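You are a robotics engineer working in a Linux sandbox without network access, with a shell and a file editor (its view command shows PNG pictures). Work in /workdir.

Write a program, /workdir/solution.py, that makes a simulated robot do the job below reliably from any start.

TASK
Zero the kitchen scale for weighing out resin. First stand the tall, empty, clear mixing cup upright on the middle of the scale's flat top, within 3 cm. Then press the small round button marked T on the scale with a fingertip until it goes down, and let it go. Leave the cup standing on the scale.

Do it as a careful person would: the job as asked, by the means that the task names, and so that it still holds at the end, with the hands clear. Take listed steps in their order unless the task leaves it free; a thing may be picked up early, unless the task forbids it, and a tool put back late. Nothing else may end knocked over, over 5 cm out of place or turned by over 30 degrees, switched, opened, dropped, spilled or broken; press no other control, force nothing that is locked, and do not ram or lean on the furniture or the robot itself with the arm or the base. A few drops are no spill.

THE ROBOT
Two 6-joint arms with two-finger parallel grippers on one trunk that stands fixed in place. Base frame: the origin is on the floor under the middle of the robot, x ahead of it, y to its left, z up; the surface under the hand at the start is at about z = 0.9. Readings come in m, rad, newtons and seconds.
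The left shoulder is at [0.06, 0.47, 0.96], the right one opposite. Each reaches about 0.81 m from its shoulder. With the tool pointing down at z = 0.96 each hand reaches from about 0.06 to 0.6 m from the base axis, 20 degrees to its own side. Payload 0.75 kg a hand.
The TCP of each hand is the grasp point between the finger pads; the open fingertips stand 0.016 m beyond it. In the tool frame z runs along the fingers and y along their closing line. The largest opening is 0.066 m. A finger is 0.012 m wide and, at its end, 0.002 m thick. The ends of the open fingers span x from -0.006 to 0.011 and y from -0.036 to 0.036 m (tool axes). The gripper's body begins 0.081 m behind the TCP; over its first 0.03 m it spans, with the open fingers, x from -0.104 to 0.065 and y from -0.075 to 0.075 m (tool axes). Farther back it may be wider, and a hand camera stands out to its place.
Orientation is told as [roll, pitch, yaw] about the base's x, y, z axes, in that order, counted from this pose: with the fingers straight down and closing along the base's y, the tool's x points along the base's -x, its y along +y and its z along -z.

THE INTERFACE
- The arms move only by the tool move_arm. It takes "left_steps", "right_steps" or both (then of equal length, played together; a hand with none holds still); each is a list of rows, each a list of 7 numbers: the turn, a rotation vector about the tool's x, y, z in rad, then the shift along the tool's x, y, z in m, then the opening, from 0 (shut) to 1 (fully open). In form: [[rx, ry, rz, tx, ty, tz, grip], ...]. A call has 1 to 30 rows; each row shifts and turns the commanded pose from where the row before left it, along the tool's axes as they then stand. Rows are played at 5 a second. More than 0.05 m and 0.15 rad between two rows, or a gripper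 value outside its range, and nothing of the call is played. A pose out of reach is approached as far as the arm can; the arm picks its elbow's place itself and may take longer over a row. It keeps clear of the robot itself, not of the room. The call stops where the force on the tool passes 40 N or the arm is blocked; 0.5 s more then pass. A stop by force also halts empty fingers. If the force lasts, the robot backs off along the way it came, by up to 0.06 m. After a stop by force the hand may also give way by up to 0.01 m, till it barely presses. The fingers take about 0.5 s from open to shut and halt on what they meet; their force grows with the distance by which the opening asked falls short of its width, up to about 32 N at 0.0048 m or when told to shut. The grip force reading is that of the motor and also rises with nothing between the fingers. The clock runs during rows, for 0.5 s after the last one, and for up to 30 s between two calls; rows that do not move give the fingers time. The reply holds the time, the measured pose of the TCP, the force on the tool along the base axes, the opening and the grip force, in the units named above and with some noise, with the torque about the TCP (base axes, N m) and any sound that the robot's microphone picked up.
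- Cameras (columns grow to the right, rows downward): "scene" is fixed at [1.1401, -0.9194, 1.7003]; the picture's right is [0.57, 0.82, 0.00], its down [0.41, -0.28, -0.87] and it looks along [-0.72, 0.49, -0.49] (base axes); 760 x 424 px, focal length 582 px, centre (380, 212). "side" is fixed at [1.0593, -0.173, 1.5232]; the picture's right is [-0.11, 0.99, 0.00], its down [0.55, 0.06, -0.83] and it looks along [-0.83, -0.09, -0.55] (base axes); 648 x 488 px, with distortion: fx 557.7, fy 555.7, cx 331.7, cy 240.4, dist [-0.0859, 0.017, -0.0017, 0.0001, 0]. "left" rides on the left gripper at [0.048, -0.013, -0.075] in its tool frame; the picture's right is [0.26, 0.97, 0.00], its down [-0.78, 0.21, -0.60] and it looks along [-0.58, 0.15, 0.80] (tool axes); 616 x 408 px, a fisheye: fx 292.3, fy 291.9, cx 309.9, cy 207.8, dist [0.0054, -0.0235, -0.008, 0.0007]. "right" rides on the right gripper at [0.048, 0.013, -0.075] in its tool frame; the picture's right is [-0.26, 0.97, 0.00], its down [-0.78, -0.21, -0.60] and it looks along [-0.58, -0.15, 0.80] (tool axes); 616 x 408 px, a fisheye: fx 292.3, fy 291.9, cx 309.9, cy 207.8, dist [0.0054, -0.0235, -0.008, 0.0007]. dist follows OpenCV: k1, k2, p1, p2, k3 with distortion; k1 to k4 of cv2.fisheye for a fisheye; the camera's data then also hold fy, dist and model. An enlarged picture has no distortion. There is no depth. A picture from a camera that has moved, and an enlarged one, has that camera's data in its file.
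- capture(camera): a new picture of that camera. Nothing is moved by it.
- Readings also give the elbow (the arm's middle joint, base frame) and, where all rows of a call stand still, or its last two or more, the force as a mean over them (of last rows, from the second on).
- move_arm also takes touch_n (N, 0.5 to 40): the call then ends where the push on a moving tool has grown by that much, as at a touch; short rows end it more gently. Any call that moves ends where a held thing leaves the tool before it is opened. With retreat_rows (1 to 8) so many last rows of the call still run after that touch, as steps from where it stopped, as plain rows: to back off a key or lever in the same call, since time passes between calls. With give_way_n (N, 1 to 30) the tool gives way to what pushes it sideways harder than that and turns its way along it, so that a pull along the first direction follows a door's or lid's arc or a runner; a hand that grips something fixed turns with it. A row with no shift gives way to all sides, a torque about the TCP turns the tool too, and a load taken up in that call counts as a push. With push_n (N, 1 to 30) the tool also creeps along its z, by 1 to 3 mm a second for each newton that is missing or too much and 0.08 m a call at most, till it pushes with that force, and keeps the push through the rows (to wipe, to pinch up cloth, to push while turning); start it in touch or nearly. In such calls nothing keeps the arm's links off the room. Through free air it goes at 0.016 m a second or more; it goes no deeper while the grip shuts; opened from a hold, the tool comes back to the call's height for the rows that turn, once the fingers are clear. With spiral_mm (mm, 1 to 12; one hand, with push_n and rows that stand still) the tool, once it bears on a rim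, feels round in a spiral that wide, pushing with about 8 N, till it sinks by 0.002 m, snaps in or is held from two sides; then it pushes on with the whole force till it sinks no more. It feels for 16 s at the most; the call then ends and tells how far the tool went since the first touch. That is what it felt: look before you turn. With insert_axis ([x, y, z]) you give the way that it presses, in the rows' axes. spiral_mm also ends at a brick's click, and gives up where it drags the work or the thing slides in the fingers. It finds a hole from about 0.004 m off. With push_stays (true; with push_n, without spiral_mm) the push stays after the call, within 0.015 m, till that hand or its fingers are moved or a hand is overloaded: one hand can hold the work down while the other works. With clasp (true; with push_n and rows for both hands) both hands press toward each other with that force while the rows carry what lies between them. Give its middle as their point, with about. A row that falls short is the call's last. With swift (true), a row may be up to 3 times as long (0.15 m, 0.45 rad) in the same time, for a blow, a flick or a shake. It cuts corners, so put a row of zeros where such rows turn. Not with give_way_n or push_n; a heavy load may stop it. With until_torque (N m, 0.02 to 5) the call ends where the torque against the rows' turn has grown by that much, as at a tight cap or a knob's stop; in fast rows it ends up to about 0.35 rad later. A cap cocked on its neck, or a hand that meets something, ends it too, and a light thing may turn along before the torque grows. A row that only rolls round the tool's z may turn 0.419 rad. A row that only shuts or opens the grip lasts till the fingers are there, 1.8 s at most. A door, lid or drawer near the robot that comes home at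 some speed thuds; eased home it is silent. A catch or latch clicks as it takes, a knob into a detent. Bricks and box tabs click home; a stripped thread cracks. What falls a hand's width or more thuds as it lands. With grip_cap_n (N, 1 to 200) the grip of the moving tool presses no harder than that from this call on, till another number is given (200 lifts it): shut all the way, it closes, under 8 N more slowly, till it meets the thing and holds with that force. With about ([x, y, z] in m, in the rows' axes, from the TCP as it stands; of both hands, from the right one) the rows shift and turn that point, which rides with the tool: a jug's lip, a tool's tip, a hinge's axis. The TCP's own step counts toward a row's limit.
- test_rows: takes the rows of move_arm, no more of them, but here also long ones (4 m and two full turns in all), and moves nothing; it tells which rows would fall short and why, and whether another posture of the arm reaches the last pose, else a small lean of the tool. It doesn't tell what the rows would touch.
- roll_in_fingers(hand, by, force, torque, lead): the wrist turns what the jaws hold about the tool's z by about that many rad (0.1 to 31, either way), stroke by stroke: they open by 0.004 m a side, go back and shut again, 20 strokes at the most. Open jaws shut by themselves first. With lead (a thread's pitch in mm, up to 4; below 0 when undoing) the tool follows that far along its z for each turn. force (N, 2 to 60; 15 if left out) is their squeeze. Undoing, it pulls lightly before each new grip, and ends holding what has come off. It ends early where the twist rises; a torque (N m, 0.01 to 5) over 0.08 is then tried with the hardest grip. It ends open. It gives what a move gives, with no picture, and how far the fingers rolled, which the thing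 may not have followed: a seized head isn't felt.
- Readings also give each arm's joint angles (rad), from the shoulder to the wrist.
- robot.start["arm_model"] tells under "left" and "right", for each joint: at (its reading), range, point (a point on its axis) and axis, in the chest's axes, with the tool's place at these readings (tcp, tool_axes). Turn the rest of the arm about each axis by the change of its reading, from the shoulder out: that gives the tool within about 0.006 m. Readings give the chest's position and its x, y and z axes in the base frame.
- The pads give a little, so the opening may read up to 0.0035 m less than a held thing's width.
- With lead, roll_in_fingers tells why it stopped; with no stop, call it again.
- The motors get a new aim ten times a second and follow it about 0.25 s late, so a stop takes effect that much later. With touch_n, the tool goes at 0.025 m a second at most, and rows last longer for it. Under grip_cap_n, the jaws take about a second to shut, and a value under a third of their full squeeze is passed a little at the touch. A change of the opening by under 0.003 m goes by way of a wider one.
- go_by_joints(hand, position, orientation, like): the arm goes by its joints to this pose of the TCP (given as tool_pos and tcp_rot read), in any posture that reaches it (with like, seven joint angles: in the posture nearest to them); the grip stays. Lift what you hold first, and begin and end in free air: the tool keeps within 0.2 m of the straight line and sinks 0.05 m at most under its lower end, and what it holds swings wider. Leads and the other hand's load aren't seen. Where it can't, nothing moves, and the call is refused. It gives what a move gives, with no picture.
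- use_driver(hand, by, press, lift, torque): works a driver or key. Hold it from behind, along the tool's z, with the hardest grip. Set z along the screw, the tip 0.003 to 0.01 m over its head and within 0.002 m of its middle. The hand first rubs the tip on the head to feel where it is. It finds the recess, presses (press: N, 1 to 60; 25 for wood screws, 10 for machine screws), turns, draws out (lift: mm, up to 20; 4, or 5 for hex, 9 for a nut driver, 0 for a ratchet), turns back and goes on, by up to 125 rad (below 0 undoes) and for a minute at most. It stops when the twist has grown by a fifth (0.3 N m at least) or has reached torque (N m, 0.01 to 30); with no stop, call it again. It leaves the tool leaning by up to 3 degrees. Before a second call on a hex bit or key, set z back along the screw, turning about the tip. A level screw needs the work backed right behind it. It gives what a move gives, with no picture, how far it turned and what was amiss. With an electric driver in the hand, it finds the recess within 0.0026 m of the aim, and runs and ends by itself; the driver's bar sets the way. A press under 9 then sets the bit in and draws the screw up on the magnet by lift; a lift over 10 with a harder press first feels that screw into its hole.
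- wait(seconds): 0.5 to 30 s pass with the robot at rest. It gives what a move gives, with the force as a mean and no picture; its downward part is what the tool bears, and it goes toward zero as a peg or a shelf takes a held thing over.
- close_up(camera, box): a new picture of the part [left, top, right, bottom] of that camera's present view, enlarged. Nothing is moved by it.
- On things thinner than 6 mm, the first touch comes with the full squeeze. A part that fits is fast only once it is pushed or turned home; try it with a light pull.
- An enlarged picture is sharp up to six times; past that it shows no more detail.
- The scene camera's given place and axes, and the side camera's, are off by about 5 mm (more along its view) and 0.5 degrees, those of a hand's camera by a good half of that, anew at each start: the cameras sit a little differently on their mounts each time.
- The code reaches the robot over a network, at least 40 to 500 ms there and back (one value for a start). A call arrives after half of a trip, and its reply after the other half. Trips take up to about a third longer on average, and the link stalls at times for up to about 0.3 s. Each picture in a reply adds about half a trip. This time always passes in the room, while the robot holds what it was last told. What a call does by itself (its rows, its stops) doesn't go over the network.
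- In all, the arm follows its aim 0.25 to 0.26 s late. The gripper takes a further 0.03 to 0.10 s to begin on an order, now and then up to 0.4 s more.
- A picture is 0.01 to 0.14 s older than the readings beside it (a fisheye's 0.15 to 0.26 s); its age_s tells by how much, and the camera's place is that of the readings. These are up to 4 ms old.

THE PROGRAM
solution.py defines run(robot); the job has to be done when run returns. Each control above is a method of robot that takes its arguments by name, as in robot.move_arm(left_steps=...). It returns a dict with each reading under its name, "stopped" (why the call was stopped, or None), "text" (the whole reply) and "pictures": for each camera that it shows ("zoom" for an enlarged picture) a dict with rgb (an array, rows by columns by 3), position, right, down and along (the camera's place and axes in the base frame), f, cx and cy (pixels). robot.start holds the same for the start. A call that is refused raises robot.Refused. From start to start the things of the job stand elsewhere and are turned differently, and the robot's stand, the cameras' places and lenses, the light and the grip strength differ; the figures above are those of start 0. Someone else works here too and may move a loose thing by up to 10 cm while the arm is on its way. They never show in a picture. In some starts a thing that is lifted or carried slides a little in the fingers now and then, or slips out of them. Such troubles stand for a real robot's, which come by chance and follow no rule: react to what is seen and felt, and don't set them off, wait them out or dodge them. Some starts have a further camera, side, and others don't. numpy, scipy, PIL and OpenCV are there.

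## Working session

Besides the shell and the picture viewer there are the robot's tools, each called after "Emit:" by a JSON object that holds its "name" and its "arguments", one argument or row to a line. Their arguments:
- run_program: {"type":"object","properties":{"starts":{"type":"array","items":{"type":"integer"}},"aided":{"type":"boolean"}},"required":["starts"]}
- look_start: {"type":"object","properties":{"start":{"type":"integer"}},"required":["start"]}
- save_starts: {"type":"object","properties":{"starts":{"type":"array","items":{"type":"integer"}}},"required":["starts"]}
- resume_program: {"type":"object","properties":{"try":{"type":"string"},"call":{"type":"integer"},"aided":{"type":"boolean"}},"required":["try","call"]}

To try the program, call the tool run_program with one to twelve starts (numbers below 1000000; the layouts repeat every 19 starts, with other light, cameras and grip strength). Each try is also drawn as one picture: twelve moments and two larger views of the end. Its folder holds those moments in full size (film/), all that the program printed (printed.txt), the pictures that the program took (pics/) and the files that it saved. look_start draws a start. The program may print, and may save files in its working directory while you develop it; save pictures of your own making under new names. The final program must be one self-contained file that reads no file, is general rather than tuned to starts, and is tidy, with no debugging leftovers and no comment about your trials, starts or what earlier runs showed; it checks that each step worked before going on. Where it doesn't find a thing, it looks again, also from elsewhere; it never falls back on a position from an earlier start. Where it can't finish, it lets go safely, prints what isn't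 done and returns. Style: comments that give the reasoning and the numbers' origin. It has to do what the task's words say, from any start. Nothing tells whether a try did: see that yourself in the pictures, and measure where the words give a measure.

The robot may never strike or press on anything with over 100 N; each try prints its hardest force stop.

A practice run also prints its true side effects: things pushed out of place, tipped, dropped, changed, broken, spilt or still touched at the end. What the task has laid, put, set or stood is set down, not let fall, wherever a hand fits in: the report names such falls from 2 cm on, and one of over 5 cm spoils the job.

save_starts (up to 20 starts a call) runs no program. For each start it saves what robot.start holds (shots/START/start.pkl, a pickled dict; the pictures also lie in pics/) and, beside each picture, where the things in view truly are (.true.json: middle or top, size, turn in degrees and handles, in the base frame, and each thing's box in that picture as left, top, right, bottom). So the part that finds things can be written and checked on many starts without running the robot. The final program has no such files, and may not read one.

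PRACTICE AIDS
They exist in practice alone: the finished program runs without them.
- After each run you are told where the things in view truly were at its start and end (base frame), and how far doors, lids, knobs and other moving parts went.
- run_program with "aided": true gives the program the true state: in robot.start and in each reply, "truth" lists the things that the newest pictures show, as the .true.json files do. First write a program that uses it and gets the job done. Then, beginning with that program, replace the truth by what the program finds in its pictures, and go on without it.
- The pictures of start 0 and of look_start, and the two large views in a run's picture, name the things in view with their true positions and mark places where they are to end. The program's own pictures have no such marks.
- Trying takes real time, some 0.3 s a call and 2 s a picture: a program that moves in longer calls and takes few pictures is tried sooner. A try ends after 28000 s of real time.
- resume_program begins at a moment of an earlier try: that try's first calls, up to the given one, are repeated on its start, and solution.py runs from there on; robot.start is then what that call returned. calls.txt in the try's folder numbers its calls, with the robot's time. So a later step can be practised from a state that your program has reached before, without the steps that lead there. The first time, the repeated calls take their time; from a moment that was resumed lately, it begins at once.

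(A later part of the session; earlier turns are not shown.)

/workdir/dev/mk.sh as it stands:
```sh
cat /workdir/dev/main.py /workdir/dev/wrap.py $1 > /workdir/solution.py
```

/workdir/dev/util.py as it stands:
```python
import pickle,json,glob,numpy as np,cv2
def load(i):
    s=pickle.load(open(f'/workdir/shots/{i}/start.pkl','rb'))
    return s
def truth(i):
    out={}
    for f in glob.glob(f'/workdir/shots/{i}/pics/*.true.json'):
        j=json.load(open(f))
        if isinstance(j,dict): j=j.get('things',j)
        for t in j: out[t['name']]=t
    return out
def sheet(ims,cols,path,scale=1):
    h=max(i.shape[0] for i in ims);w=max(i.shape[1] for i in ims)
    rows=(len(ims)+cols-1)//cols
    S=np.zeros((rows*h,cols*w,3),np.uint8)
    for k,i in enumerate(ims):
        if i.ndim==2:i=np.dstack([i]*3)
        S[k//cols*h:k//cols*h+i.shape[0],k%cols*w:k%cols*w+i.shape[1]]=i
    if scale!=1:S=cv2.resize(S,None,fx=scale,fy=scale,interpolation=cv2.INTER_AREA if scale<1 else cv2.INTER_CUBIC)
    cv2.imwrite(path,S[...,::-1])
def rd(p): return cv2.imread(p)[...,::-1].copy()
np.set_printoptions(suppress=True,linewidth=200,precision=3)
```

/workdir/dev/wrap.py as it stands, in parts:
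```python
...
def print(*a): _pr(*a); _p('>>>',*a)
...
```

View /workdir/runs/015_start40/film.png

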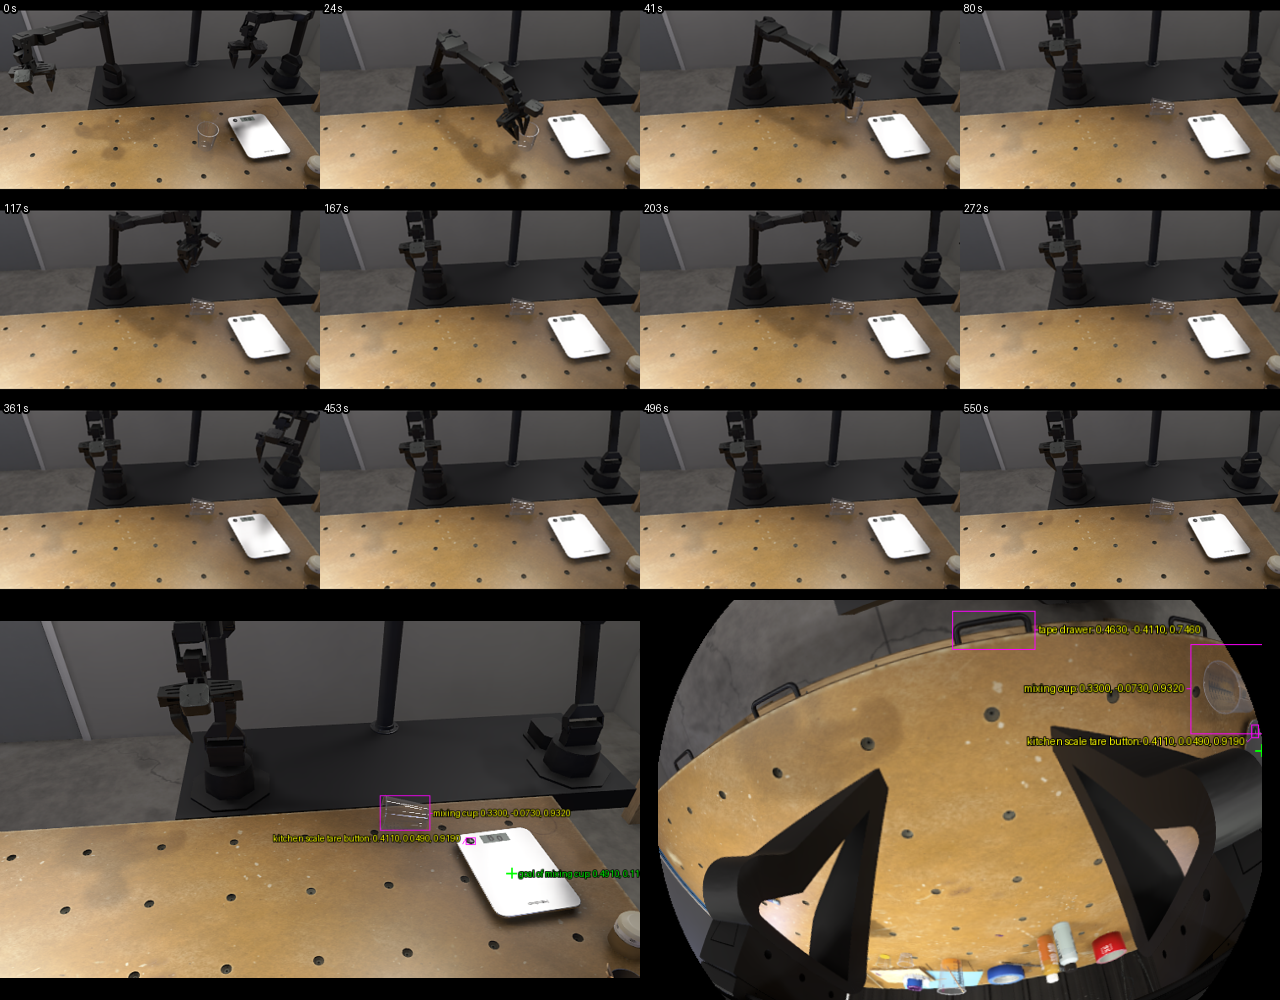

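```bash
cd /workdir/dev && for s in 32 33 35 37 40 51; do echo == $s; grep -v '^fit' ../runs/015_start$s/dbg.txt | grep -B1 -A3 inject; done; sh mk.sh
```

```text
== 32
43 75.9 l [ 434. 1. 1026.9] Fz -8.5 w 0.0032 33.1 cup [0.407, -0.019, 0.985] 0 | bring err [3.4 0.6 3.2] lean 26 el 0.90
>>> inject at 0.61
45 80.1 l [ 372. 185.3 1025.5] Fz 2.3 w 0.0 25.7 thud cup [-0.015, 0.317, 0.865] 84 | bring err [-2.8 0.6 1.8] lean 27 el 1.83
>>> Looking again: the cup is not in the fingers.
47 83.0 l [ 374.9 187. 1079.9] Fz -8.7 w 0.0 25.6 cup [-0.015, 0.314, 0.865] 85 | rise err [3.5 1.9 1.4] lean 27 el 1.68
== 33
44 75.4 l [ 398.4 0.1 1030.3] Fz -6.3 w 0.0026 22.9 cup [0.372, -0.023, 0.98] 2 | bring err [-1.3 2.3 -0.3] lean 24 el 0.99
>>> inject at 0.19
46 78.8 l [ 377.9 129.1 1031.3] Fz 4.6 w 0.0 15.8 cup [0.477, -0.196, 0.932] 85 | bring err [-1.5 0.3 0.5] lean 24 el 1.60
>>> Looking again: the cup is not in the fingers.
48 81.3 l [ 380. 128.8 1079.5] Fz -8.8 w 0.0 16.2 cup [0.465, -0.252, 0.932] 85 | rise err [ 1.7 -0.3 0.9] lean 24 el 1.44
== 35
50 69.7 l [ 522.5 -31.5 1031. ] Fz -10.0 w 0.0036 30.5 cup [0.502, -0.045, 0.978] 2 | bring err [-1.8 0.1 -0.6] lean 43 el 0.77
>>> inject at 0.2
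52 73.6 l [ 529.6 120.9 1033.1] Fz 2.9 w 0.0 23.5 cup [0.496, -0.031, 0.947] 0 | bring err [-0.1 0.6 3.6] lean 43 el 1.44
>>> Looking again: the cup is not in the fingers.
54 75.6 l [ 529.3 120.9 1079.2] Fz -8.6 w 0.0 23.1 cup [0.496, -0.031, 0.947] 0 | rise err [-0.6 -0.5 2.1] lean 44 el 1.32
== 37
52 71.1 l [ 425.4 -16.8 1026.4] Fz -10.8 w 0.0043 33.4 cup [0.399, -0.033, 0.987] 0 | bring err [ 0.5 -0.5 6.3] lean 27 el 0.86
>>> inject at 0.16
54 74.3 l [ 399.4 129.8 1021.7] Fz 3.0 w 0.0038 33.0 cup [0.376, 0.109, 0.981] 0 | bring err [-1. 1.9 1.6] lean 27 el 1.63
56 75.9 l [ 396.8 128.9 1022. ] Fz 1.4 w 0.0038 33.2 cup [0.373, 0.108, 0.982] 0 | bring err [ 1. -1.1 0.5] lean 27 el 1.63
58 77.9 l [ 396.6 128.4 1008.7] Fz 6.8 w 0.0038 33.2 cup [0.373, 0.108, 0.968] 0 | lower err [-0.1 -1.2 -0.9] lean 26 el 1.66
== 40
45 69.8 l [ 410.7 -7.3 1028.3] Fz -7.8 w 0.0034 26.0 cup [0.377, -0.039, 0.982] 6 | bring err [-0.7 1.7 2.7] lean 30 el 0.96
>>> inject at 0.46
47 73.6 l [ 519.7 140.7 1026.8] Fz -1.4 w 0.0 18.4 cup [0.337, -0.074, 0.932] 84 | bring err [-0.8 -0.2 1. ] lean 30 el 1.13
>>> Looking again: the cup is not in the fingers.
49 76.0 l [ 521.3 142.1 1082.1] Fz -4.6 w 0.0 18.2 cup [0.33, -0.073, 0.932] 84 | rise err [2.5 0.8 3.9] lean 32 el 0.99
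== 51
45 73.7 l [ 435. 3.5 1027. ] Fz -8.2 w 0.0037 32.6 cup [0.41, -0.017, 0.983] 3 | bring err [0.2 1. 2.3] lean 24 el 0.87
>>> inject at 0.2
47 77.7 l [ 376.2 182.7 1027.2] Fz 2.6 w 0.0 25.6 cup [0.403, 0.009, 0.947] 0 | bring err [-1.5 -0.6 2.4] lean 24 el 1.77
>>> Looking again: the cup is not in the fingers.
49 80.2 l [ 378.7 184.5 1079.3] Fz -9.2 w 0.0 25.8 cup [0.403, 0.009, 0.947] 0 | rise err [2.2 2.1 0.6] lean 24 el 1.62
```

Emit:
{"name": "run_program", "arguments": {
  "starts": [100,101,102,103,104,105,106,107,108,109,110,111]
}}

```text
start 100: the program ran to its end; ended at 137 s after 83 calls; force stops 0; side effects: none; picture: runs/016_start100/film.png
truly, at the start (base frame, m): mixing cup middle [0.501, -0.04, 0.947], turned -90.0 degrees; kitchen scale pan top [0.439, 0.161, 0.918], turned -86.0 degrees; kitchen scale tare button middle [0.339, 0.099, 0.919], slid to -0.0 (shut 0.0, open 0.002); kitchen scale middle [0.421, 0.16, 0.909], turned -86.0 degrees; dial middle [0.601, 0.29, 0.948], turned to 0.0 degrees (shut 0.0, open 355.0); tools drawer middle [0.513, -0.756, 0.746], slid to 0.0 (shut 0.0, open 0.33); kitchen timer middle [0.601, 0.29, 0.917], turned -75.0 degrees; putty plug middle [0.779, -0.795, 1.007], turned -90.0 degrees; vase middle [0.779, -0.795, 0.96], turned -90.0 degrees
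truly, at the end (base frame, m): mixing cup middle [0.422, 0.157, 0.965], turned -69.0 degrees; kitchen scale pan top [0.439, 0.161, 0.918], turned -86.0 degrees; kitchen scale tare button middle [0.339, 0.099, 0.919], slid to -0.0 (shut 0.0, open 0.002); kitchen scale middle [0.421, 0.16, 0.909], turned -86.0 degrees; dial middle [0.601, 0.29, 0.948], turned to 0.0 degrees (shut 0.0, open 355.0); kitchen timer middle [0.601, 0.29, 0.917], turned -75.0 degrees
truly, parts that move: kitchen scale tare button slides from 0 (shut) to 2 (open) mm: -0 at the start, -0 to 2 on the way, -0 at the end; dial turns from 0 (shut) to 355 (open) degrees: 0 at the start, 0 to 0 on the way, 0 at the end; tools drawer slides from 0 (shut) to 330 (open) mm: 0 at the start, 0 to 0 on the way, 0 at the end; cups drawer slides from 0 (shut) to 330 (open) mm: 0 at the start, 0 to 0 on the way, 0 at the end
Done: the cup stands 2 mm from the scale's middle, and the display reads 0 g.

start 101: the program ran to its end; ended at 79 s after 57 calls; force stops 0; side effects: none; picture: runs/016_start101/film.png
truly, at the start (base frame, m): mixing cup middle [0.536, -0.151, 0.947], turned -85.0 degrees; kitchen scale pan top [0.404, 0.061, 0.918], turned -86.0 degrees; kitchen scale tare button middle [0.304, -0.001, 0.919], slid to -0.0 (shut 0.0, open 0.002); kitchen scale middle [0.386, 0.06, 0.909], turned -86.0 degrees; dial middle [0.566, 0.19, 0.948], turned to 0.0 degrees (shut 0.0, open 355.0); kitchen timer middle [0.566, 0.19, 0.917], turned -75.0 degrees; tools drawer middle [0.463, -0.856, 0.746], slid to 0.0 (shut 0.0, open 0.33); cups drawer middle [0.464, -0.066, 0.746], slid to 0.0 (shut 0.0, open 0.33)
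truly, at the end (base frame, m): mixing cup middle [0.387, 0.062, 0.965], turned -59.0 degrees; kitchen scale pan top [0.404, 0.061, 0.918], turned -86.0 degrees; kitchen scale tare button middle [0.304, -0.001, 0.919], slid to -0.0 (shut 0.0, open 0.002); tape drawer middle [0.463, -0.461, 0.746], slid to 0.0 (shut 0.0, open 0.33); dial middle [0.566, 0.19, 0.948], turned to 0.0 degrees (shut 0.0, open 355.0)
truly, parts that move: kitchen scale tare button slides from 0 (shut) to 2 (open) mm: -0 at the start, -0 to 1.9 on the way, -0 at the end; dial turns from 0 (shut) to 355 (open) degrees: 0 at the start, 0 to 0 on the way, 0 at the end; tools drawer slides from 0 (shut) to 330 (open) mm: 0 at the start, 0 to 0 on the way, 0 at the end; cups drawer slides from 0 (shut) to 330 (open) mm: 0 at the start, 0 to 0 on the way, 0 at the end; tape drawer slides from 0 (shut) to 330 (open) mm: 0 at the start, 0 to 0 on the way, 0 at the end
Done: the cup stands 4 mm from the scale's middle, and the display reads 0 g.

start 102: the program ran to its end; ended at 131 s after 84 calls; force stops 0; side effects: none; picture: runs/016_start102/film.png
truly, at the start (base frame, m): mixing cup middle [0.422, -0.09, 0.947], turned -90.0 degrees; kitchen scale pan top [0.36, 0.111, 0.918], turned -86.0 degrees; kitchen scale tare button middle [0.26, 0.049, 0.919], slid to -0.0 (shut 0.0, open 0.002); kitchen scale middle [0.342, 0.11, 0.909], turned -86.0 degrees; dial middle [0.522, 0.24, 0.948], turned to 0.0 degrees (shut 0.0, open 355.0); kitchen timer middle [0.522, 0.24, 0.917], turned -75.0 degrees; tools drawer middle [0.464, -0.806, 0.746], slid to 0.0 (shut 0.0, open 0.33); putty plug middle [0.73, -0.844, 1.007], turned -90.0 degrees; cups drawer middle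 [0.464, -0.016, 0.746], slid to 0.0 (shut 0.0, open 0.33); vase middle [0.73, -0.844, 0.96], turned -90.0 degrees
truly, at the end (base frame, m): mixing cup middle [0.341, 0.11, 0.965], turned -82.0 degrees; kitchen scale pan top [0.36, 0.111, 0.918], turned -86.0 degrees; kitchen scale tare button middle [0.26, 0.049, 0.919], slid to -0.0 (shut 0.0, open 0.002); dial middle [0.522, 0.24, 0.948], turned to 0.0 degrees (shut 0.0, open 355.0); kitchen timer middle [0.522, 0.24, 0.917], turned -75.0 degrees; kitchen scale middle [0.342, 0.11, 0.909], turned -86.0 degrees; tape drawer middle [0.464, -0.411, 0.746], slid to 0.0 (shut 0.0, open 0.33)
truly, parts that move: kitchen scale tare button slides from 0 (shut) to 2 (open) mm: -0 at the start, -0 to 2 on the way, -0 at the end; dial turns from 0 (shut) to 355 (open) degrees: 0 at the start, 0 to 0 on the way, 0 at the end; tools drawer slides from 0 (shut) to 330 (open) mm: 0 at the start, 0 to 0 on the way, 0 at the end; cups drawer slides from 0 (shut) to 330 (open) mm: 0 at the start, 0 to 0 on the way, 0 at the end; tape drawer slides from 0 (shut) to 330 (open) mm: 0 at the start, 0 to 0 on the way, 0 at the end
Done: the cup stands 2 mm from the scale's middle, and the display reads 0 g.

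start 103: the program ran to its end; ended at 145 s after 95 calls; force stops 0; side effects: none; picture: runs/016_start103/film.png
truly, at the start (base frame, m): mixing cup middle [0.464, -0.04, 0.947], turned -90.0 degrees; kitchen scale pan top [0.402, 0.161, 0.918], turned -86.0 degrees; kitchen scale tare button middle [0.302, 0.099, 0.919], slid to -0.0 (shut 0.0, open 0.002); kitchen scale middle [0.384, 0.16, 0.909], turned -86.0 degrees; dial middle [0.564, 0.29, 0.948], turned to 0.0 degrees (shut 0.0, open 355.0); kitchen timer middle [0.564, 0.29, 0.917], turned -75.0 degrees; cups drawer middle [0.464, 0.034, 0.746], slid to 0.0 (shut 0.0, open 0.33)
truly, at the end (base frame, m): mixing cup middle [0.387, 0.162, 0.965], turned -72.0 degrees; kitchen scale pan top [0.402, 0.161, 0.918], turned -86.0 degrees; kitchen scale tare button middle [0.302, 0.099, 0.919], slid to -0.0 (shut 0.0, open 0.002); dial middle [0.564, 0.29, 0.948], turned to 0.0 degrees (shut 0.0, open 355.0); kitchen scale middle [0.384, 0.16, 0.909], turned -86.0 degrees; kitchen timer middle [0.564, 0.29, 0.917], turned -75.0 degrees; tape drawer middle [0.464, -0.361, 0.746], slid to 0.0 (shut 0.0, open 0.33)
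truly, parts that move: kitchen scale tare button slides from 0 (shut) to 2 (open) mm: -0 at the start, -0 to 2 on the way, -0 at the end; dial turns from 0 (shut) to 355 (open) degrees: 0 at the start, 0 to 0 on the way, 0 at the end; cups drawer slides from 0 (shut) to 330 (open) mm: 0 at the start, 0 to 0 on the way, 0 at the end; tape drawer slides from 0 (shut) to 330 (open) mm: 0 at the start, 0 to 0 on the way, 0 at the end
Looking again: the cup is no longer under the hand.
Done: the cup stands 2 mm from the scale's middle, and the display reads 0 g.

start 104: the program ran to its end; ended at 165 s after 96 calls; force stops 0; side effects: none; picture: runs/016_start104/film.png
truly, at the start (base frame, m): mixing cup middle [0.501, -0.09, 0.947], turned -90.0 degrees; kitchen scale pan top [0.439, 0.111, 0.918], turned -86.0 degrees; kitchen scale tare button middle [0.339, 0.049, 0.919], slid to -0.0 (shut 0.0, open 0.002); kitchen scale middle [0.421, 0.11, 0.909], turned -86.0 degrees; dial middle [0.601, 0.24, 0.948], turned to 0.0 degrees (shut 0.0, open 355.0); kitchen timer middle [0.601, 0.24, 0.917], turned -75.0 degrees; tools drawer middle [0.513, -0.806, 0.746], slid to 0.0 (shut 0.0, open 0.33)
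truly, at the end (base frame, m): mixing cup middle [0.422, 0.107, 0.965], turned -55.0 degrees; kitchen scale pan top [0.439, 0.111, 0.918], turned -86.0 degrees; kitchen scale tare button middle [0.339, 0.049, 0.919], slid to -0.0 (shut 0.0, open 0.002); dial middle [0.601, 0.24, 0.948], turned to 0.0 degrees (shut 0.0, open 355.0); kitchen scale middle [0.421, 0.11, 0.909], turned -86.0 degrees
truly, parts that move: kitchen scale tare button slides from 0 (shut) to 2 (open) mm: -0 at the start, -0 to 2 on the way, -0 at the end; dial turns from 0 (shut) to 355 (open) degrees: 0 at the start, 0 to 0 on the way, 0 at the end; tools drawer slides from 0 (shut) to 330 (open) mm: 0 at the start, 0 to 0 on the way, 0 at the end; cups drawer slides from 0 (shut) to 330 (open) mm: 0 at the start, 0 to 0 on the way, 0 at the end
Looking again: the cup is no longer under the hand.
Done: the cup stands 4 mm from the scale's middle, and the display reads 0 g.

start 105: the program ran to its end; ended at 109 s after 83 calls; force stops 0; side effects: none; picture: runs/016_start105/film.png
truly, at the start (base frame, m): mixing cup middle [0.499, -0.09, 0.947], turned -90.0 degrees; kitchen scale pan top [0.437, 0.111, 0.918], turned -86.0 degrees; kitchen scale tare button middle [0.337, 0.049, 0.919], slid to -0.0 (shut 0.0, open 0.002); kitchen scale middle [0.419, 0.11, 0.909], turned -86.0 degrees; dial middle [0.599, 0.24, 0.948], turned to 0.0 degrees (shut 0.0, open 355.0); tools drawer middle [0.514, -0.806, 0.746], slid to 0.0 (shut 0.0, open 0.33); kitchen timer middle [0.599, 0.24, 0.917], turned -75.0 degrees; cups drawer middle [0.514, -0.016, 0.746], slid to 0.0 (shut 0.0, open 0.33)
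truly, at the end (base frame, m): mixing cup middle [0.418, 0.109, 0.965], turned -66.0 degrees; kitchen scale pan top [0.437, 0.111, 0.918], turned -86.0 degrees; kitchen scale tare button middle [0.337, 0.049, 0.919], slid to -0.0 (shut 0.0, open 0.002); dial middle [0.599, 0.24, 0.948], turned to 0.0 degrees (shut 0.0, open 355.0); kitchen scale middle [0.419, 0.11, 0.909], turned -86.0 degrees
truly, parts that move: kitchen scale tare button slides from 0 (shut) to 2 (open) mm: -0 at the start, -0 to 2 on the way, -0 at the end; dial turns from 0 (shut) to 355 (open) degrees: 0 at the start, 0 to 0 on the way, 0 at the end; tools drawer slides from 0 (shut) to 330 (open) mm: 0 at the start, 0 to 0 on the way, 0 at the end; cups drawer slides from 0 (shut) to 330 (open) mm: 0 at the start, 0 to 0 on the way, 0 at the end
Done: the cup stands 3 mm from the scale's middle, and the display reads 0 g.

start 106: the program ran to its end; ended at 115 s after 84 calls; force stops 0; side effects: none; picture: runs/016_start106/film.png
truly, at the start (base frame, m): mixing cup middle [0.542, -0.052, 0.947], turned 160.0 degrees; kitchen scale pan top [0.527, 0.161, 0.918], turned -86.0 degrees; kitchen scale tare button middle [0.427, 0.099, 0.919], slid to -0.0 (shut 0.0, open 0.002); kitchen scale middle [0.509, 0.16, 0.909], turned -86.0 degrees; tools drawer middle [0.464, -0.756, 0.746], slid to 0.0 (shut 0.0, open 0.33); putty plug middle [0.73, -0.794, 1.007], turned -90.0 degrees; vase middle [0.73, -0.794, 0.96], turned -90.0 degrees; cups drawer middle [0.464, 0.034, 0.746], slid to 0.0 (shut 0.0, open 0.33); dial middle [0.689, 0.29, 0.948], turned to 0.0 degrees (shut 0.0, open 355.0); kitchen timer middle [0.689, 0.29, 0.917], turned -75.0 degrees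; carpenter pencil middle [0.599, -1.008, 0.904], turned -122.0 degrees
truly, at the end (base frame, m): mixing cup middle [0.509, 0.159, 0.965], turned -169.0 degrees; kitchen scale pan top [0.527, 0.161, 0.918], turned -86.0 degrees; kitchen scale tare button middle [0.427, 0.099, 0.919], slid to -0.0 (shut 0.0, open 0.002); kitchen scale middle [0.509, 0.16, 0.909], turned -86.0 degrees; tape drawer middle [0.464, -0.361, 0.746], slid to 0.0 (shut 0.0, open 0.33)
truly, parts that move: kitchen scale tare button slides from 0 (shut) to 2 (open) mm: -0 at the start, -0 to 2 on the way, -0 at the end; tools drawer slides from 0 (shut) to 330 (open) mm: 0 at the start, 0 to 0 on the way, 0 at the end; cups drawer slides from 0 (shut) to 330 (open) mm: 0 at the start, 0 to 0 on the way, 0 at the end; dial turns from 0 (shut) to 355 (open) degrees: 0 at the start, 0 to 0 on the way, 0 at the end; tape drawer slides from 0 (shut) to 330 (open) mm: 0 at the start, 0 to 0 on the way, 0 at the end
Done: the cup stands 1 mm from the scale's middle, and the display reads 0 g.

start 107: the program ran to its end; ended at 116 s after 86 calls; force stops 0; side effects: none; picture: runs/016_start107/film.png
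truly, at the start (base frame, m): mixing cup middle [0.55, -0.092, 0.947], turned 112.0 degrees; kitchen scale pan top [0.521, 0.111, 0.918], turned -86.0 degrees; kitchen scale tare button middle [0.421, 0.049, 0.919], slid to -0.0 (shut 0.0, open 0.002); kitchen scale middle [0.503, 0.11, 0.909], turned -86.0 degrees; tools drawer middle [0.464, -0.806, 0.746], slid to 0.0 (shut 0.0, open 0.33); dial middle [0.683, 0.24, 0.948], turned to 0.0 degrees (shut 0.0, open 355.0); putty plug middle [0.73, -0.844, 1.007], turned -90.0 degrees; kitchen timer middle [0.683, 0.24, 0.917], turned -75.0 degrees; cups drawer middle [0.464, -0.016, 0.746], slid to 0.0 (shut 0.0, open 0.33); vase middle [0.73, -0.844, 0.96], turned -90.0 degrees
truly, at the end (base frame, m): mixing cup middle [0.502, 0.107, 0.965], turned 153.0 degrees; kitchen scale pan top [0.521, 0.111, 0.918], turned -86.0 degrees; kitchen scale tare button middle [0.421, 0.049, 0.919], slid to -0.0 (shut 0.0, open 0.002); tape drawer middle [0.464, -0.411, 0.746], slid to 0.0 (shut 0.0, open 0.33)
truly, parts that move: kitchen scale tare button slides from 0 (shut) to 2 (open) mm: -0 at the start, -0 to 2 on the way, -0 at the end; tools drawer slides from 0 (shut) to 330 (open) mm: 0 at the start, 0 to 0 on the way, 0 at the end; dial turns from 0 (shut) to 355 (open) degrees: 0 at the start, 0 to 0 on the way, 0 at the end; cups drawer slides from 0 (shut) to 330 (open) mm: 0 at the start, 0 to 0 on the way, 0 at the end; tape drawer slides from 0 (shut) to 330 (open) mm: 0 at the start, 0 to 0 on the way, 0 at the end
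Done: the cup stands 3 mm from the scale's middle, and the display reads 0 g.

start 108: the program ran to its end; ended at 120 s after 83 calls; force stops 0; side effects: none; picture: runs/016_start108/film.png
truly, at the start (base frame, m): mixing cup middle [0.429, -0.04, 0.947], turned -90.0 degrees; kitchen scale pan top [0.367, 0.161, 0.918], turned -86.0 degrees; kitchen scale tare button middle [0.267, 0.099, 0.919], slid to -0.0 (shut 0.0, open 0.002); kitchen scale middle [0.349, 0.16, 0.909], turned -86.0 degrees; dial middle [0.529, 0.29, 0.948], turned to 0.0 degrees (shut 0.0, open 355.0); kitchen timer middle [0.529, 0.29, 0.917], turned -75.0 degrees; tools drawer middle [0.463, -0.756, 0.746], slid to 0.0 (shut 0.0, open 0.33); putty plug middle [0.729, -0.795, 1.007], turned -90.0 degrees; vase middle [0.729, -0.795, 0.96], turned -90.0 degrees; cups drawer middle [0.464, 0.034, 0.746], slid to 0.0 (shut 0.0, open 0.33)
truly, at the end (base frame, m): mixing cup middle [0.351, 0.157, 0.965], turned -78.0 degrees; kitchen scale pan top [0.367, 0.161, 0.918], turned -86.0 degrees; kitchen scale tare button middle [0.267, 0.099, 0.919], slid to -0.0 (shut 0.0, open 0.002); dial middle [0.529, 0.29, 0.948], turned to 0.0 degrees (shut 0.0, open 355.0); kitchen timer middle [0.529, 0.29, 0.917], turned -75.0 degrees; kitchen scale middle [0.349, 0.16, 0.909], turned -86.0 degrees; tape drawer middle [0.463, -0.361, 0.746], slid to 0.0 (shut 0.0, open 0.33)
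truly, parts that move: kitchen scale tare button slides from 0 (shut) to 2 (open) mm: -0 at the start, -0 to 2 on the way, -0 at the end; dial turns from 0 (shut) to 355 (open) degrees: 0 at the start, 0 to 0 on the way, 0 at the end; tools drawer slides from 0 (shut) to 330 (open) mm: 0 at the start, 0 to 0 on the way, 0 at the end; cups drawer slides from 0 (shut) to 330 (open) mm: 0 at the start, 0 to 0 on the way, 0 at the end; tape drawer slides from 0 (shut) to 330 (open) mm: 0 at the start, 0 to 0 on the way, 0 at the end
Done: the cup stands 4 mm from the scale's middle, and the display reads 0 g.

start 109: the program ran to its end; ended at 126 s after 82 calls; force stops 0; side effects: none; picture: runs/016_start109/film.png
truly, at the start (base frame, m): mixing cup middle [0.433, -0.09, 0.947], turned -90.0 degrees; kitchen scale pan top [0.371, 0.111, 0.918], turned -86.0 degrees; kitchen scale tare button middle [0.271, 0.049, 0.919], slid to -0.0 (shut 0.0, open 0.002); kitchen scale middle [0.353, 0.11, 0.909], turned -86.0 degrees; dial middle [0.533, 0.24, 0.948], turned to 0.0 degrees (shut 0.0, open 355.0); kitchen timer middle [0.533, 0.24, 0.917], turned -75.0 degrees; cups drawer middle [0.464, -0.016, 0.746], slid to 0.0 (shut 0.0, open 0.33)
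truly, at the end (base frame, m): mixing cup middle [0.355, 0.107, 0.965], turned -76.0 degrees; kitchen scale pan top [0.371, 0.111, 0.918], turned -86.0 degrees; kitchen scale tare button middle [0.271, 0.049, 0.919], slid to -0.0 (shut 0.0, open 0.002); dial middle [0.533, 0.24, 0.948], turned to 0.0 degrees (shut 0.0, open 355.0); kitchen timer middle [0.533, 0.24, 0.917], turned -75.0 degrees; kitchen scale middle [0.353, 0.11, 0.909], turned -86.0 degrees; tape drawer middle [0.463, -0.411, 0.746], slid to 0.0 (shut 0.0, open 0.33)
truly, parts that move: kitchen scale tare button slides from 0 (shut) to 2 (open) mm: -0 at the start, -0 to 2 on the way, -0 at the end; dial turns from 0 (shut) to 355 (open) degrees: 0 at the start, 0 to 0 on the way, 0 at the end; cups drawer slides from 0 (shut) to 330 (open) mm: 0 at the start, 0 to 0 on the way, 0 at the end; tape drawer slides from 0 (shut) to 330 (open) mm: 0 at the start, 0 to 0 on the way, 0 at the end
Done: the cup stands 2 mm from the scale's middle, and the display reads 0 g.

start 110: the program ran to its end; ended at 167 s after 105 calls; force stops 0; side effects: none; picture: runs/016_start110/film.png
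truly, at the start (base frame, m): mixing cup middle [0.585, -0.097, 0.947], turned -54.0 degrees; kitchen scale pan top [0.479, 0.111, 0.918], turned -86.0 degrees; kitchen scale tare button middle [0.379, 0.049, 0.919], slid to -0.0 (shut 0.0, open 0.002); kitchen scale middle [0.461, 0.11, 0.909], turned -86.0 degrees; dial middle [0.641, 0.24, 0.948], turned to 0.0 degrees (shut 0.0, open 355.0); kitchen timer middle [0.641, 0.24, 0.917], turned -75.0 degrees; tools drawer middle [0.513, -0.806, 0.746], slid to 0.0 (shut 0.0, open 0.33); cups drawer middle [0.514, -0.016, 0.746], slid to 0.0 (shut 0.0, open 0.33)
truly, at the end (base frame, m): mixing cup middle [0.464, 0.107, 0.965], turned -36.0 degrees; kitchen scale pan top [0.479, 0.111, 0.918], turned -86.0 degrees; kitchen scale tare button middle [0.379, 0.049, 0.919], slid to -0.0 (shut 0.0, open 0.002)
truly, parts that move: kitchen scale tare button slides from 0 (shut) to 2 (open) mm: -0 at the start, -0 to 2 on the way, -0 at the end; dial turns from 0 (shut) to 355 (open) degrees: 0 at the start, 0 to 0 on the way, 0 at the end; tools drawer slides from 0 (shut) to 330 (open) mm: 0 at the start, 0 to 0 on the way, 0 at the end; cups drawer slides from 0 (shut) to 330 (open) mm: 0 at the start, 0 to 0 on the way, 0 at the end; tape drawer slides from 0 (shut) to 330 (open) mm: 0 at the start, 0 to 0 on the way, 0 at the end
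Looking again: the cup is no longer under the hand.
Done: the cup stands 2 mm from the scale's middle, and the display reads 0 g.

start 111: the program ran to its end; ended at 156 s after 94 calls; force stops 0; side effects: none; picture: runs/016_start111/film.png
truly, at the start (base frame, m): mixing cup middle [0.544, -0.111, 0.947], turned 68.0 degrees; kitchen scale pan top [0.52, 0.111, 0.918], turned -86.0 degrees; kitchen scale tare button middle [0.42, 0.049, 0.919], slid to -0.0 (shut 0.0, open 0.002); kitchen scale middle [0.502, 0.11, 0.909], turned -86.0 degrees; tools drawer middle [0.463, -0.806, 0.746], slid to 0.0 (shut 0.0, open 0.33); putty plug middle [0.729, -0.845, 1.007], turned -90.0 degrees; cups drawer middle [0.464, -0.016, 0.746], slid to 0.0 (shut 0.0, open 0.33); vase middle [0.729, -0.845, 0.96], turned -90.0 degrees
truly, at the end (base frame, m): mixing cup middle [0.506, 0.109, 0.965], turned 116.0 degrees; kitchen scale pan top [0.52, 0.111, 0.918], turned -86.0 degrees; kitchen scale tare button middle [0.42, 0.049, 0.919], slid to -0.0 (shut 0.0, open 0.002); tape drawer middle [0.463, -0.411, 0.746], slid to 0.0 (shut 0.0, open 0.33)
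truly, parts that move: kitchen scale tare button slides from 0 (shut) to 2 (open) mm: -0 at the start, -0 to 2 on the way, -0 at the end; tools drawer slides from 0 (shut) to 330 (open) mm: 0 at the start, 0 to 0 on the way, 0 at the end; cups drawer slides from 0 (shut) to 330 (open) mm: 0 at the start, 0 to 0 on the way, 0 at the end; tape drawer slides from 0 (shut) to 330 (open) mm: 0 at the start, 0 to 0 on the way, 0 at the end; dial turns from 0 (shut) to 355 (open) degrees: 0 at the start, 0 to 0 on the way, 0 at the end
Looking again: the cup is no longer under the hand.
Done: the cup stands 3 mm from the scale's middle, and the display reads 0 g.
```

```bash
cd /workdir/dev && for s in 103 104 110 111; do echo == $s; python show.py 016_start$s | grep -E 'RIM|>>>|pinch' | grep -B4 -A3 'no longer' | cut -c1-150; done; cat slide.py; python slide.py '016_*' 2>&1 | tail -30
```

```text
== 103
  fit 30 RIM 0.69 g 0.0 [ 438.3 0.4 1006.3] [-0.7 0.9] 4.9
  fit 40 RIM 1.0 g 0.86 [441.9 2.4 996.4] [-1.2 -1.9] 0.0
41 65.8 l [ 447.1 47.5 1040.9] Fz 6.3 w 0.033 0.0 | pinch err [-1.7 1. 0.9] lean 29 el 1.14
  fit 42 RIM 0.18 g 0.12 [422.2 30.9 982.5] [-0.9 3.1] 0.0
>>> Looking again: the cup is no longer under the hand.
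  fit 46 RIM 0.1 g 0.24 [ 294.7 206.1 1024.7] [0.8 0.3] 0.0
  fit 49 RIM 1.0 g 0.78 [ 365.4 34.5 1005.8] [-0.2 0.4] -0.0
  fit 51 RIM 0.97 g 0.89 [349.8 29.2 996.6] [-1.2 -2.6] 0.0
== 104
  fit 10 RIM 1.0 g 0.77 [ 526.5 -68.7 1009.1] [ 0.2 -0. ] -0.0
  fit 13 RIM 1.0 g 0.88 [ 500.1 -88.1 1003.3] [ 2.3 -1.9] -0.0
16 27.7 r [ 506.3 -130.5 1045.6] Fz 6.4 w 0.033 0.0 | pinch err [-0.2 -0.5 -1.7] lean 21 el 1.06
  fit 17 RIM 0.2 g 0.2 [467.7 -89.5 996.7] [-1.9 9.1] -0.3
>>> Looking again: the cup is no longer under the hand.
  fit 21 RIM 0.11 g 0.2 [ 403.9 117.8 1022.9] [-1. 4.5] 0.0
  fit 24 RIM 1.0 g 0.82 [ 536.7 -126.3 1009.1] [ 0.1 -0. ] -0.0
  fit 27 RIM 1.0 g 0.9 [ 506. -152.8 1000.3] [ 0. -0.1] 0.0
== 110
  fit 10 RIM 1.0 g 0.75 [ 608.6 -116. 1013.5] [-0.5 0.2] -0.0
  fit 13 RIM 1.0 g 0.83 [ 577.3 -102. 995.8] [1.8 0.6] -0.0
16 26.3 r [ 569. -154.6 1040.2] Fz 5.8 w 0.0329 0.0 | pinch err [-0.7 -0. -1.1] lean 37 el 1.18
  fit 17 RIM 0.14 g 0.18 [578.3 -91.3 996.8] [3.9 0.9] 0.2
>>> Looking again: the cup is no longer under the hand.
  fit 21 RIM 0.29 g 0.24 [479. 27.8 993.2] [ 1.7 -11.5] 0.3
  fit 24 RIM 0.56 g 0.47 [ 555.3 -45.1 1011.5] [-0.9 0.4] -0.0
  fit 25 RIM 0.12 g 0.16 [ 581.6 -240.2 999.5] [ 1.3 -0.1] 0.0
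== 111
  fit 10 RIM 1.0 g 0.71 [ 533.6 -129.6 1024.8] [ 0.5 -0. ] 0.0
  fit 13 RIM 1.0 g 0.88 [ 536.8 -114.5 995. ] [0.9 0.4] 0.0
16 25.9 r [ 540.5 -158.4 1039. ] Fz 7.7 w 0.033 0.1 | pinch err [ 0.3 -0.4 -2.4] lean 27 el 1.09
  fit 17 RIM 0.17 g 0.18 [ 505.7 -141.9 996.1] [ 4.9 -12.3] -0.3
>>> Looking again: the cup is no longer under the hand.
  fit 21 RIM 0.14 g 0.23 [ 414.5 107.5 1021.8] [-3.9 2.2] -0.1
  fit 24 RIM 1.0 g 0.7 [ 557.7 -197.1 1025.2] [0.5 0.1] 0.0
  fit 27 RIM 1.0 g 0.9 [ 562.4 -185. 995.8] [-0.1 0.2] 0.0
from util import *; import sys
from main import *
for d in sorted(glob.glob('/workdir/runs/'+sys.argv[1])):
    try: L,F=pickle.load(open(d+'/log.pkl','rb'))
    except Exception: continue
    out=[];cur=[]
    for n,k,r in L:
        if n!='move_arm': continue
        h='left' if 'left_steps' in k else 'right'; c={t['name']:t for t in r.get('truth',[])}.get('mixing cup')
        if k[h+'_steps'][-1][-1]==0 and r[h+'_width']>0.0005:
            if c:
                R=Rotation.from_euler('xyz',r[h+'_tcp_rot']).as_matrix()@POINTING_DOWN
                cur.append(np.r_[R.T@(np.array(c['centre'])-r[h+'_tool_pos'])*1000,c['tilt'],np.degrees(np.arccos(-R[2,2]))])
        elif cur: cur=np.array(cur); out.append('d%s tilt%d lean%d'%(np.ptp(cur[:,:3],axis=0).round().astype(int),cur[:,3].max(),cur[0,4])); cur=[]
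    print(d.split('/')[-1],*out)
016_start100
016_start101
016_start102
016_start103
016_start104
016_start105
016_start106
016_start107
016_start108
016_start109
016_start110
016_start111
```

```bash
cd /workdir/dev && cat > chk.py <<'EOF'
from util import *; import sys
for d in sorted(glob.glob('/workdir/runs/'+sys.argv[1])):
    try: L,F=pickle.load(open(d+'/log.pkl','rb'))
    except Exception: continue
    w=[]
    for n,k,r in L:
        if n=='move_arm':
            h='left' if 'left_steps' in k else 'right'
            if k[h+'_steps'][-1][-1]==0 and r[h+'_width']>0.0005: w.append(round(r[h+'_width']*1e4))
    print(d.split('/')[-1],list(L[0][2]['pictures']),w,set(r.get('heard') or '' for n,k,r in L if isinstance(r.get('heard',''),str)))
EOF
python chk.py '016_*'; python - <<'EOF'
import pickle,glob
print([ (d, list(pickle.load(open(d,'rb'))['pictures'])) for d in glob.glob('/workdir/shots/*/start.pkl') if 'side' not in pickle.load(open(d,'rb'))['pictures']])
EOF
df -h /workdir | tail -1; du -sh /workdir/runs
```

```text
016_start100 ['scene', 'right', 'left', 'side'] [45, 41, 41, 41, 41, 41, 41, 40, 41, 32, 29, 29, 29, 29, 29, 29, 27] {'', 'click'}
016_start101 ['scene', 'right', 'left', 'side'] [37, 37, 37, 37, 37, 37, 37, 37] {'', 'click'}
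016_start102 ['scene', 'right', 'left', 'side'] [37, 30, 30, 30, 30, 30, 30, 30, 30, 39, 33, 32, 32, 32, 32, 32, 32] {'', 'click'}
016_start103 ['scene', 'right', 'left', 'side'] [39, 34, 34, 34, 34, 34, 34, 34, 34, 31, 28, 28, 28, 28, 28, 28, 28, 28] {'', 'click'}
016_start104 ['scene', 'right', 'left', 'side'] [32, 30, 24, 24, 24, 24, 24, 36, 35, 32, 32, 32, 32, 32, 32] {'', 'click'}
016_start105 ['scene', 'right', 'left', 'side'] [25, 22, 22, 22, 22, 22, 22, 22, 22, 43, 40, 37, 37, 37, 37, 37, 37, 40] {'', 'click'}
016_start106 ['scene', 'right', 'left', 'side'] [56, 53, 53, 49, 49, 49, 49, 49, 49, 38, 35, 28, 28, 28, 28, 28, 28, 28] {'', 'click'}
016_start107 ['scene', 'right', 'left', 'side'] [40, 37, 37, 37, 37, 37, 37, 34, 34, 37, 34, 34, 34, 34, 34, 34, 34] {'', 'click'}
016_start108 ['scene', 'right', 'left', 'side'] [38, 34, 34, 32, 32, 32, 32, 30, 29, 29, 29, 27, 27, 27, 27, 27] {'', 'click'}
016_start109 ['scene', 'right', 'left', 'side'] [29, 25, 25, 25, 25, 25, 25, 25, 25, 32, 32, 32, 29, 29, 29, 29, 29] {'', 'click'}
016_start110 ['scene', 'right', 'left', 'side'] [33, 30, 30, 30, 30, 30, 30, 30, 30, 37, 33, 22, 22, 22, 22, 22, 22, 22] {'', 'click'}
016_start111 ['scene', 'right', 'left', 'side'] [42, 35, 35, 35, 35, 35, 35, 35, 35, 29, 26, 26, 26, 26, 26, 26, 26] {'', 'click'}
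[]
/dev/vda        252G  4.9G   77G   6% /
3.1G	/workdir/runs
```

Emit:
{"name": "save_starts", "arguments": {
  "starts": [1003,2517,7777,10450,33333,100001,250123,500002,777777,999998]
}}

```text
shots/1003: start.pkl, pics/000_scene.true.json, pics/000_right.true.json, pics/000_left.true.json, pics/000_side.true.json
shots/2517: start.pkl, pics/000_scene.true.json, pics/000_right.true.json, pics/000_left.true.json, pics/000_side.true.json
shots/7777: start.pkl, pics/000_scene.true.json, pics/000_right.true.json, pics/000_left.true.json, pics/000_side.true.json
shots/10450: start.pkl, pics/000_scene.true.json, pics/000_right.true.json, pics/000_left.true.json, pics/000_side.true.json
shots/33333: start.pkl, pics/000_scene.true.json, pics/000_right.true.json, pics/000_left.true.json, pics/000_side.true.json
shots/100001: start.pkl, pics/000_scene.true.json, pics/000_right.true.json, pics/000_left.true.json, pics/000_side.true.json
shots/250123: start.pkl, pics/000_scene.true.json, pics/000_right.true.json, pics/000_left.true.json, pics/000_side.true.json
shots/500002: start.pkl, pics/000_scene.true.json, pics/000_right.true.json, pics/000_left.true.json, pics/000_side.true.json
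shots/777777: start.pkl, pics/000_scene.true.json, pics/000_right.true.json, pics/000_left.true.json, pics/000_side.true.json
shots/999998: start.pkl, pics/000_scene.true.json, pics/000_right.true.json, pics/000_left.true.json, pics/000_side.true.json
```

```bash
cd /workdir/dev && python - <<'EOF'
from util import *
ims=[]
for s,c in ((51,'scene'),(10,'side'),(3,'scene'),(33,'side')):
    st=pickle.load(open(f'/workdir/shots/{s}/start.pkl','rb'))
    ims.append(cv2.resize(st['pictures'][c]['rgb'],(760,500)))
sheet(ims,2,'a.png',1)
EOF
```

```text
(no output)
```

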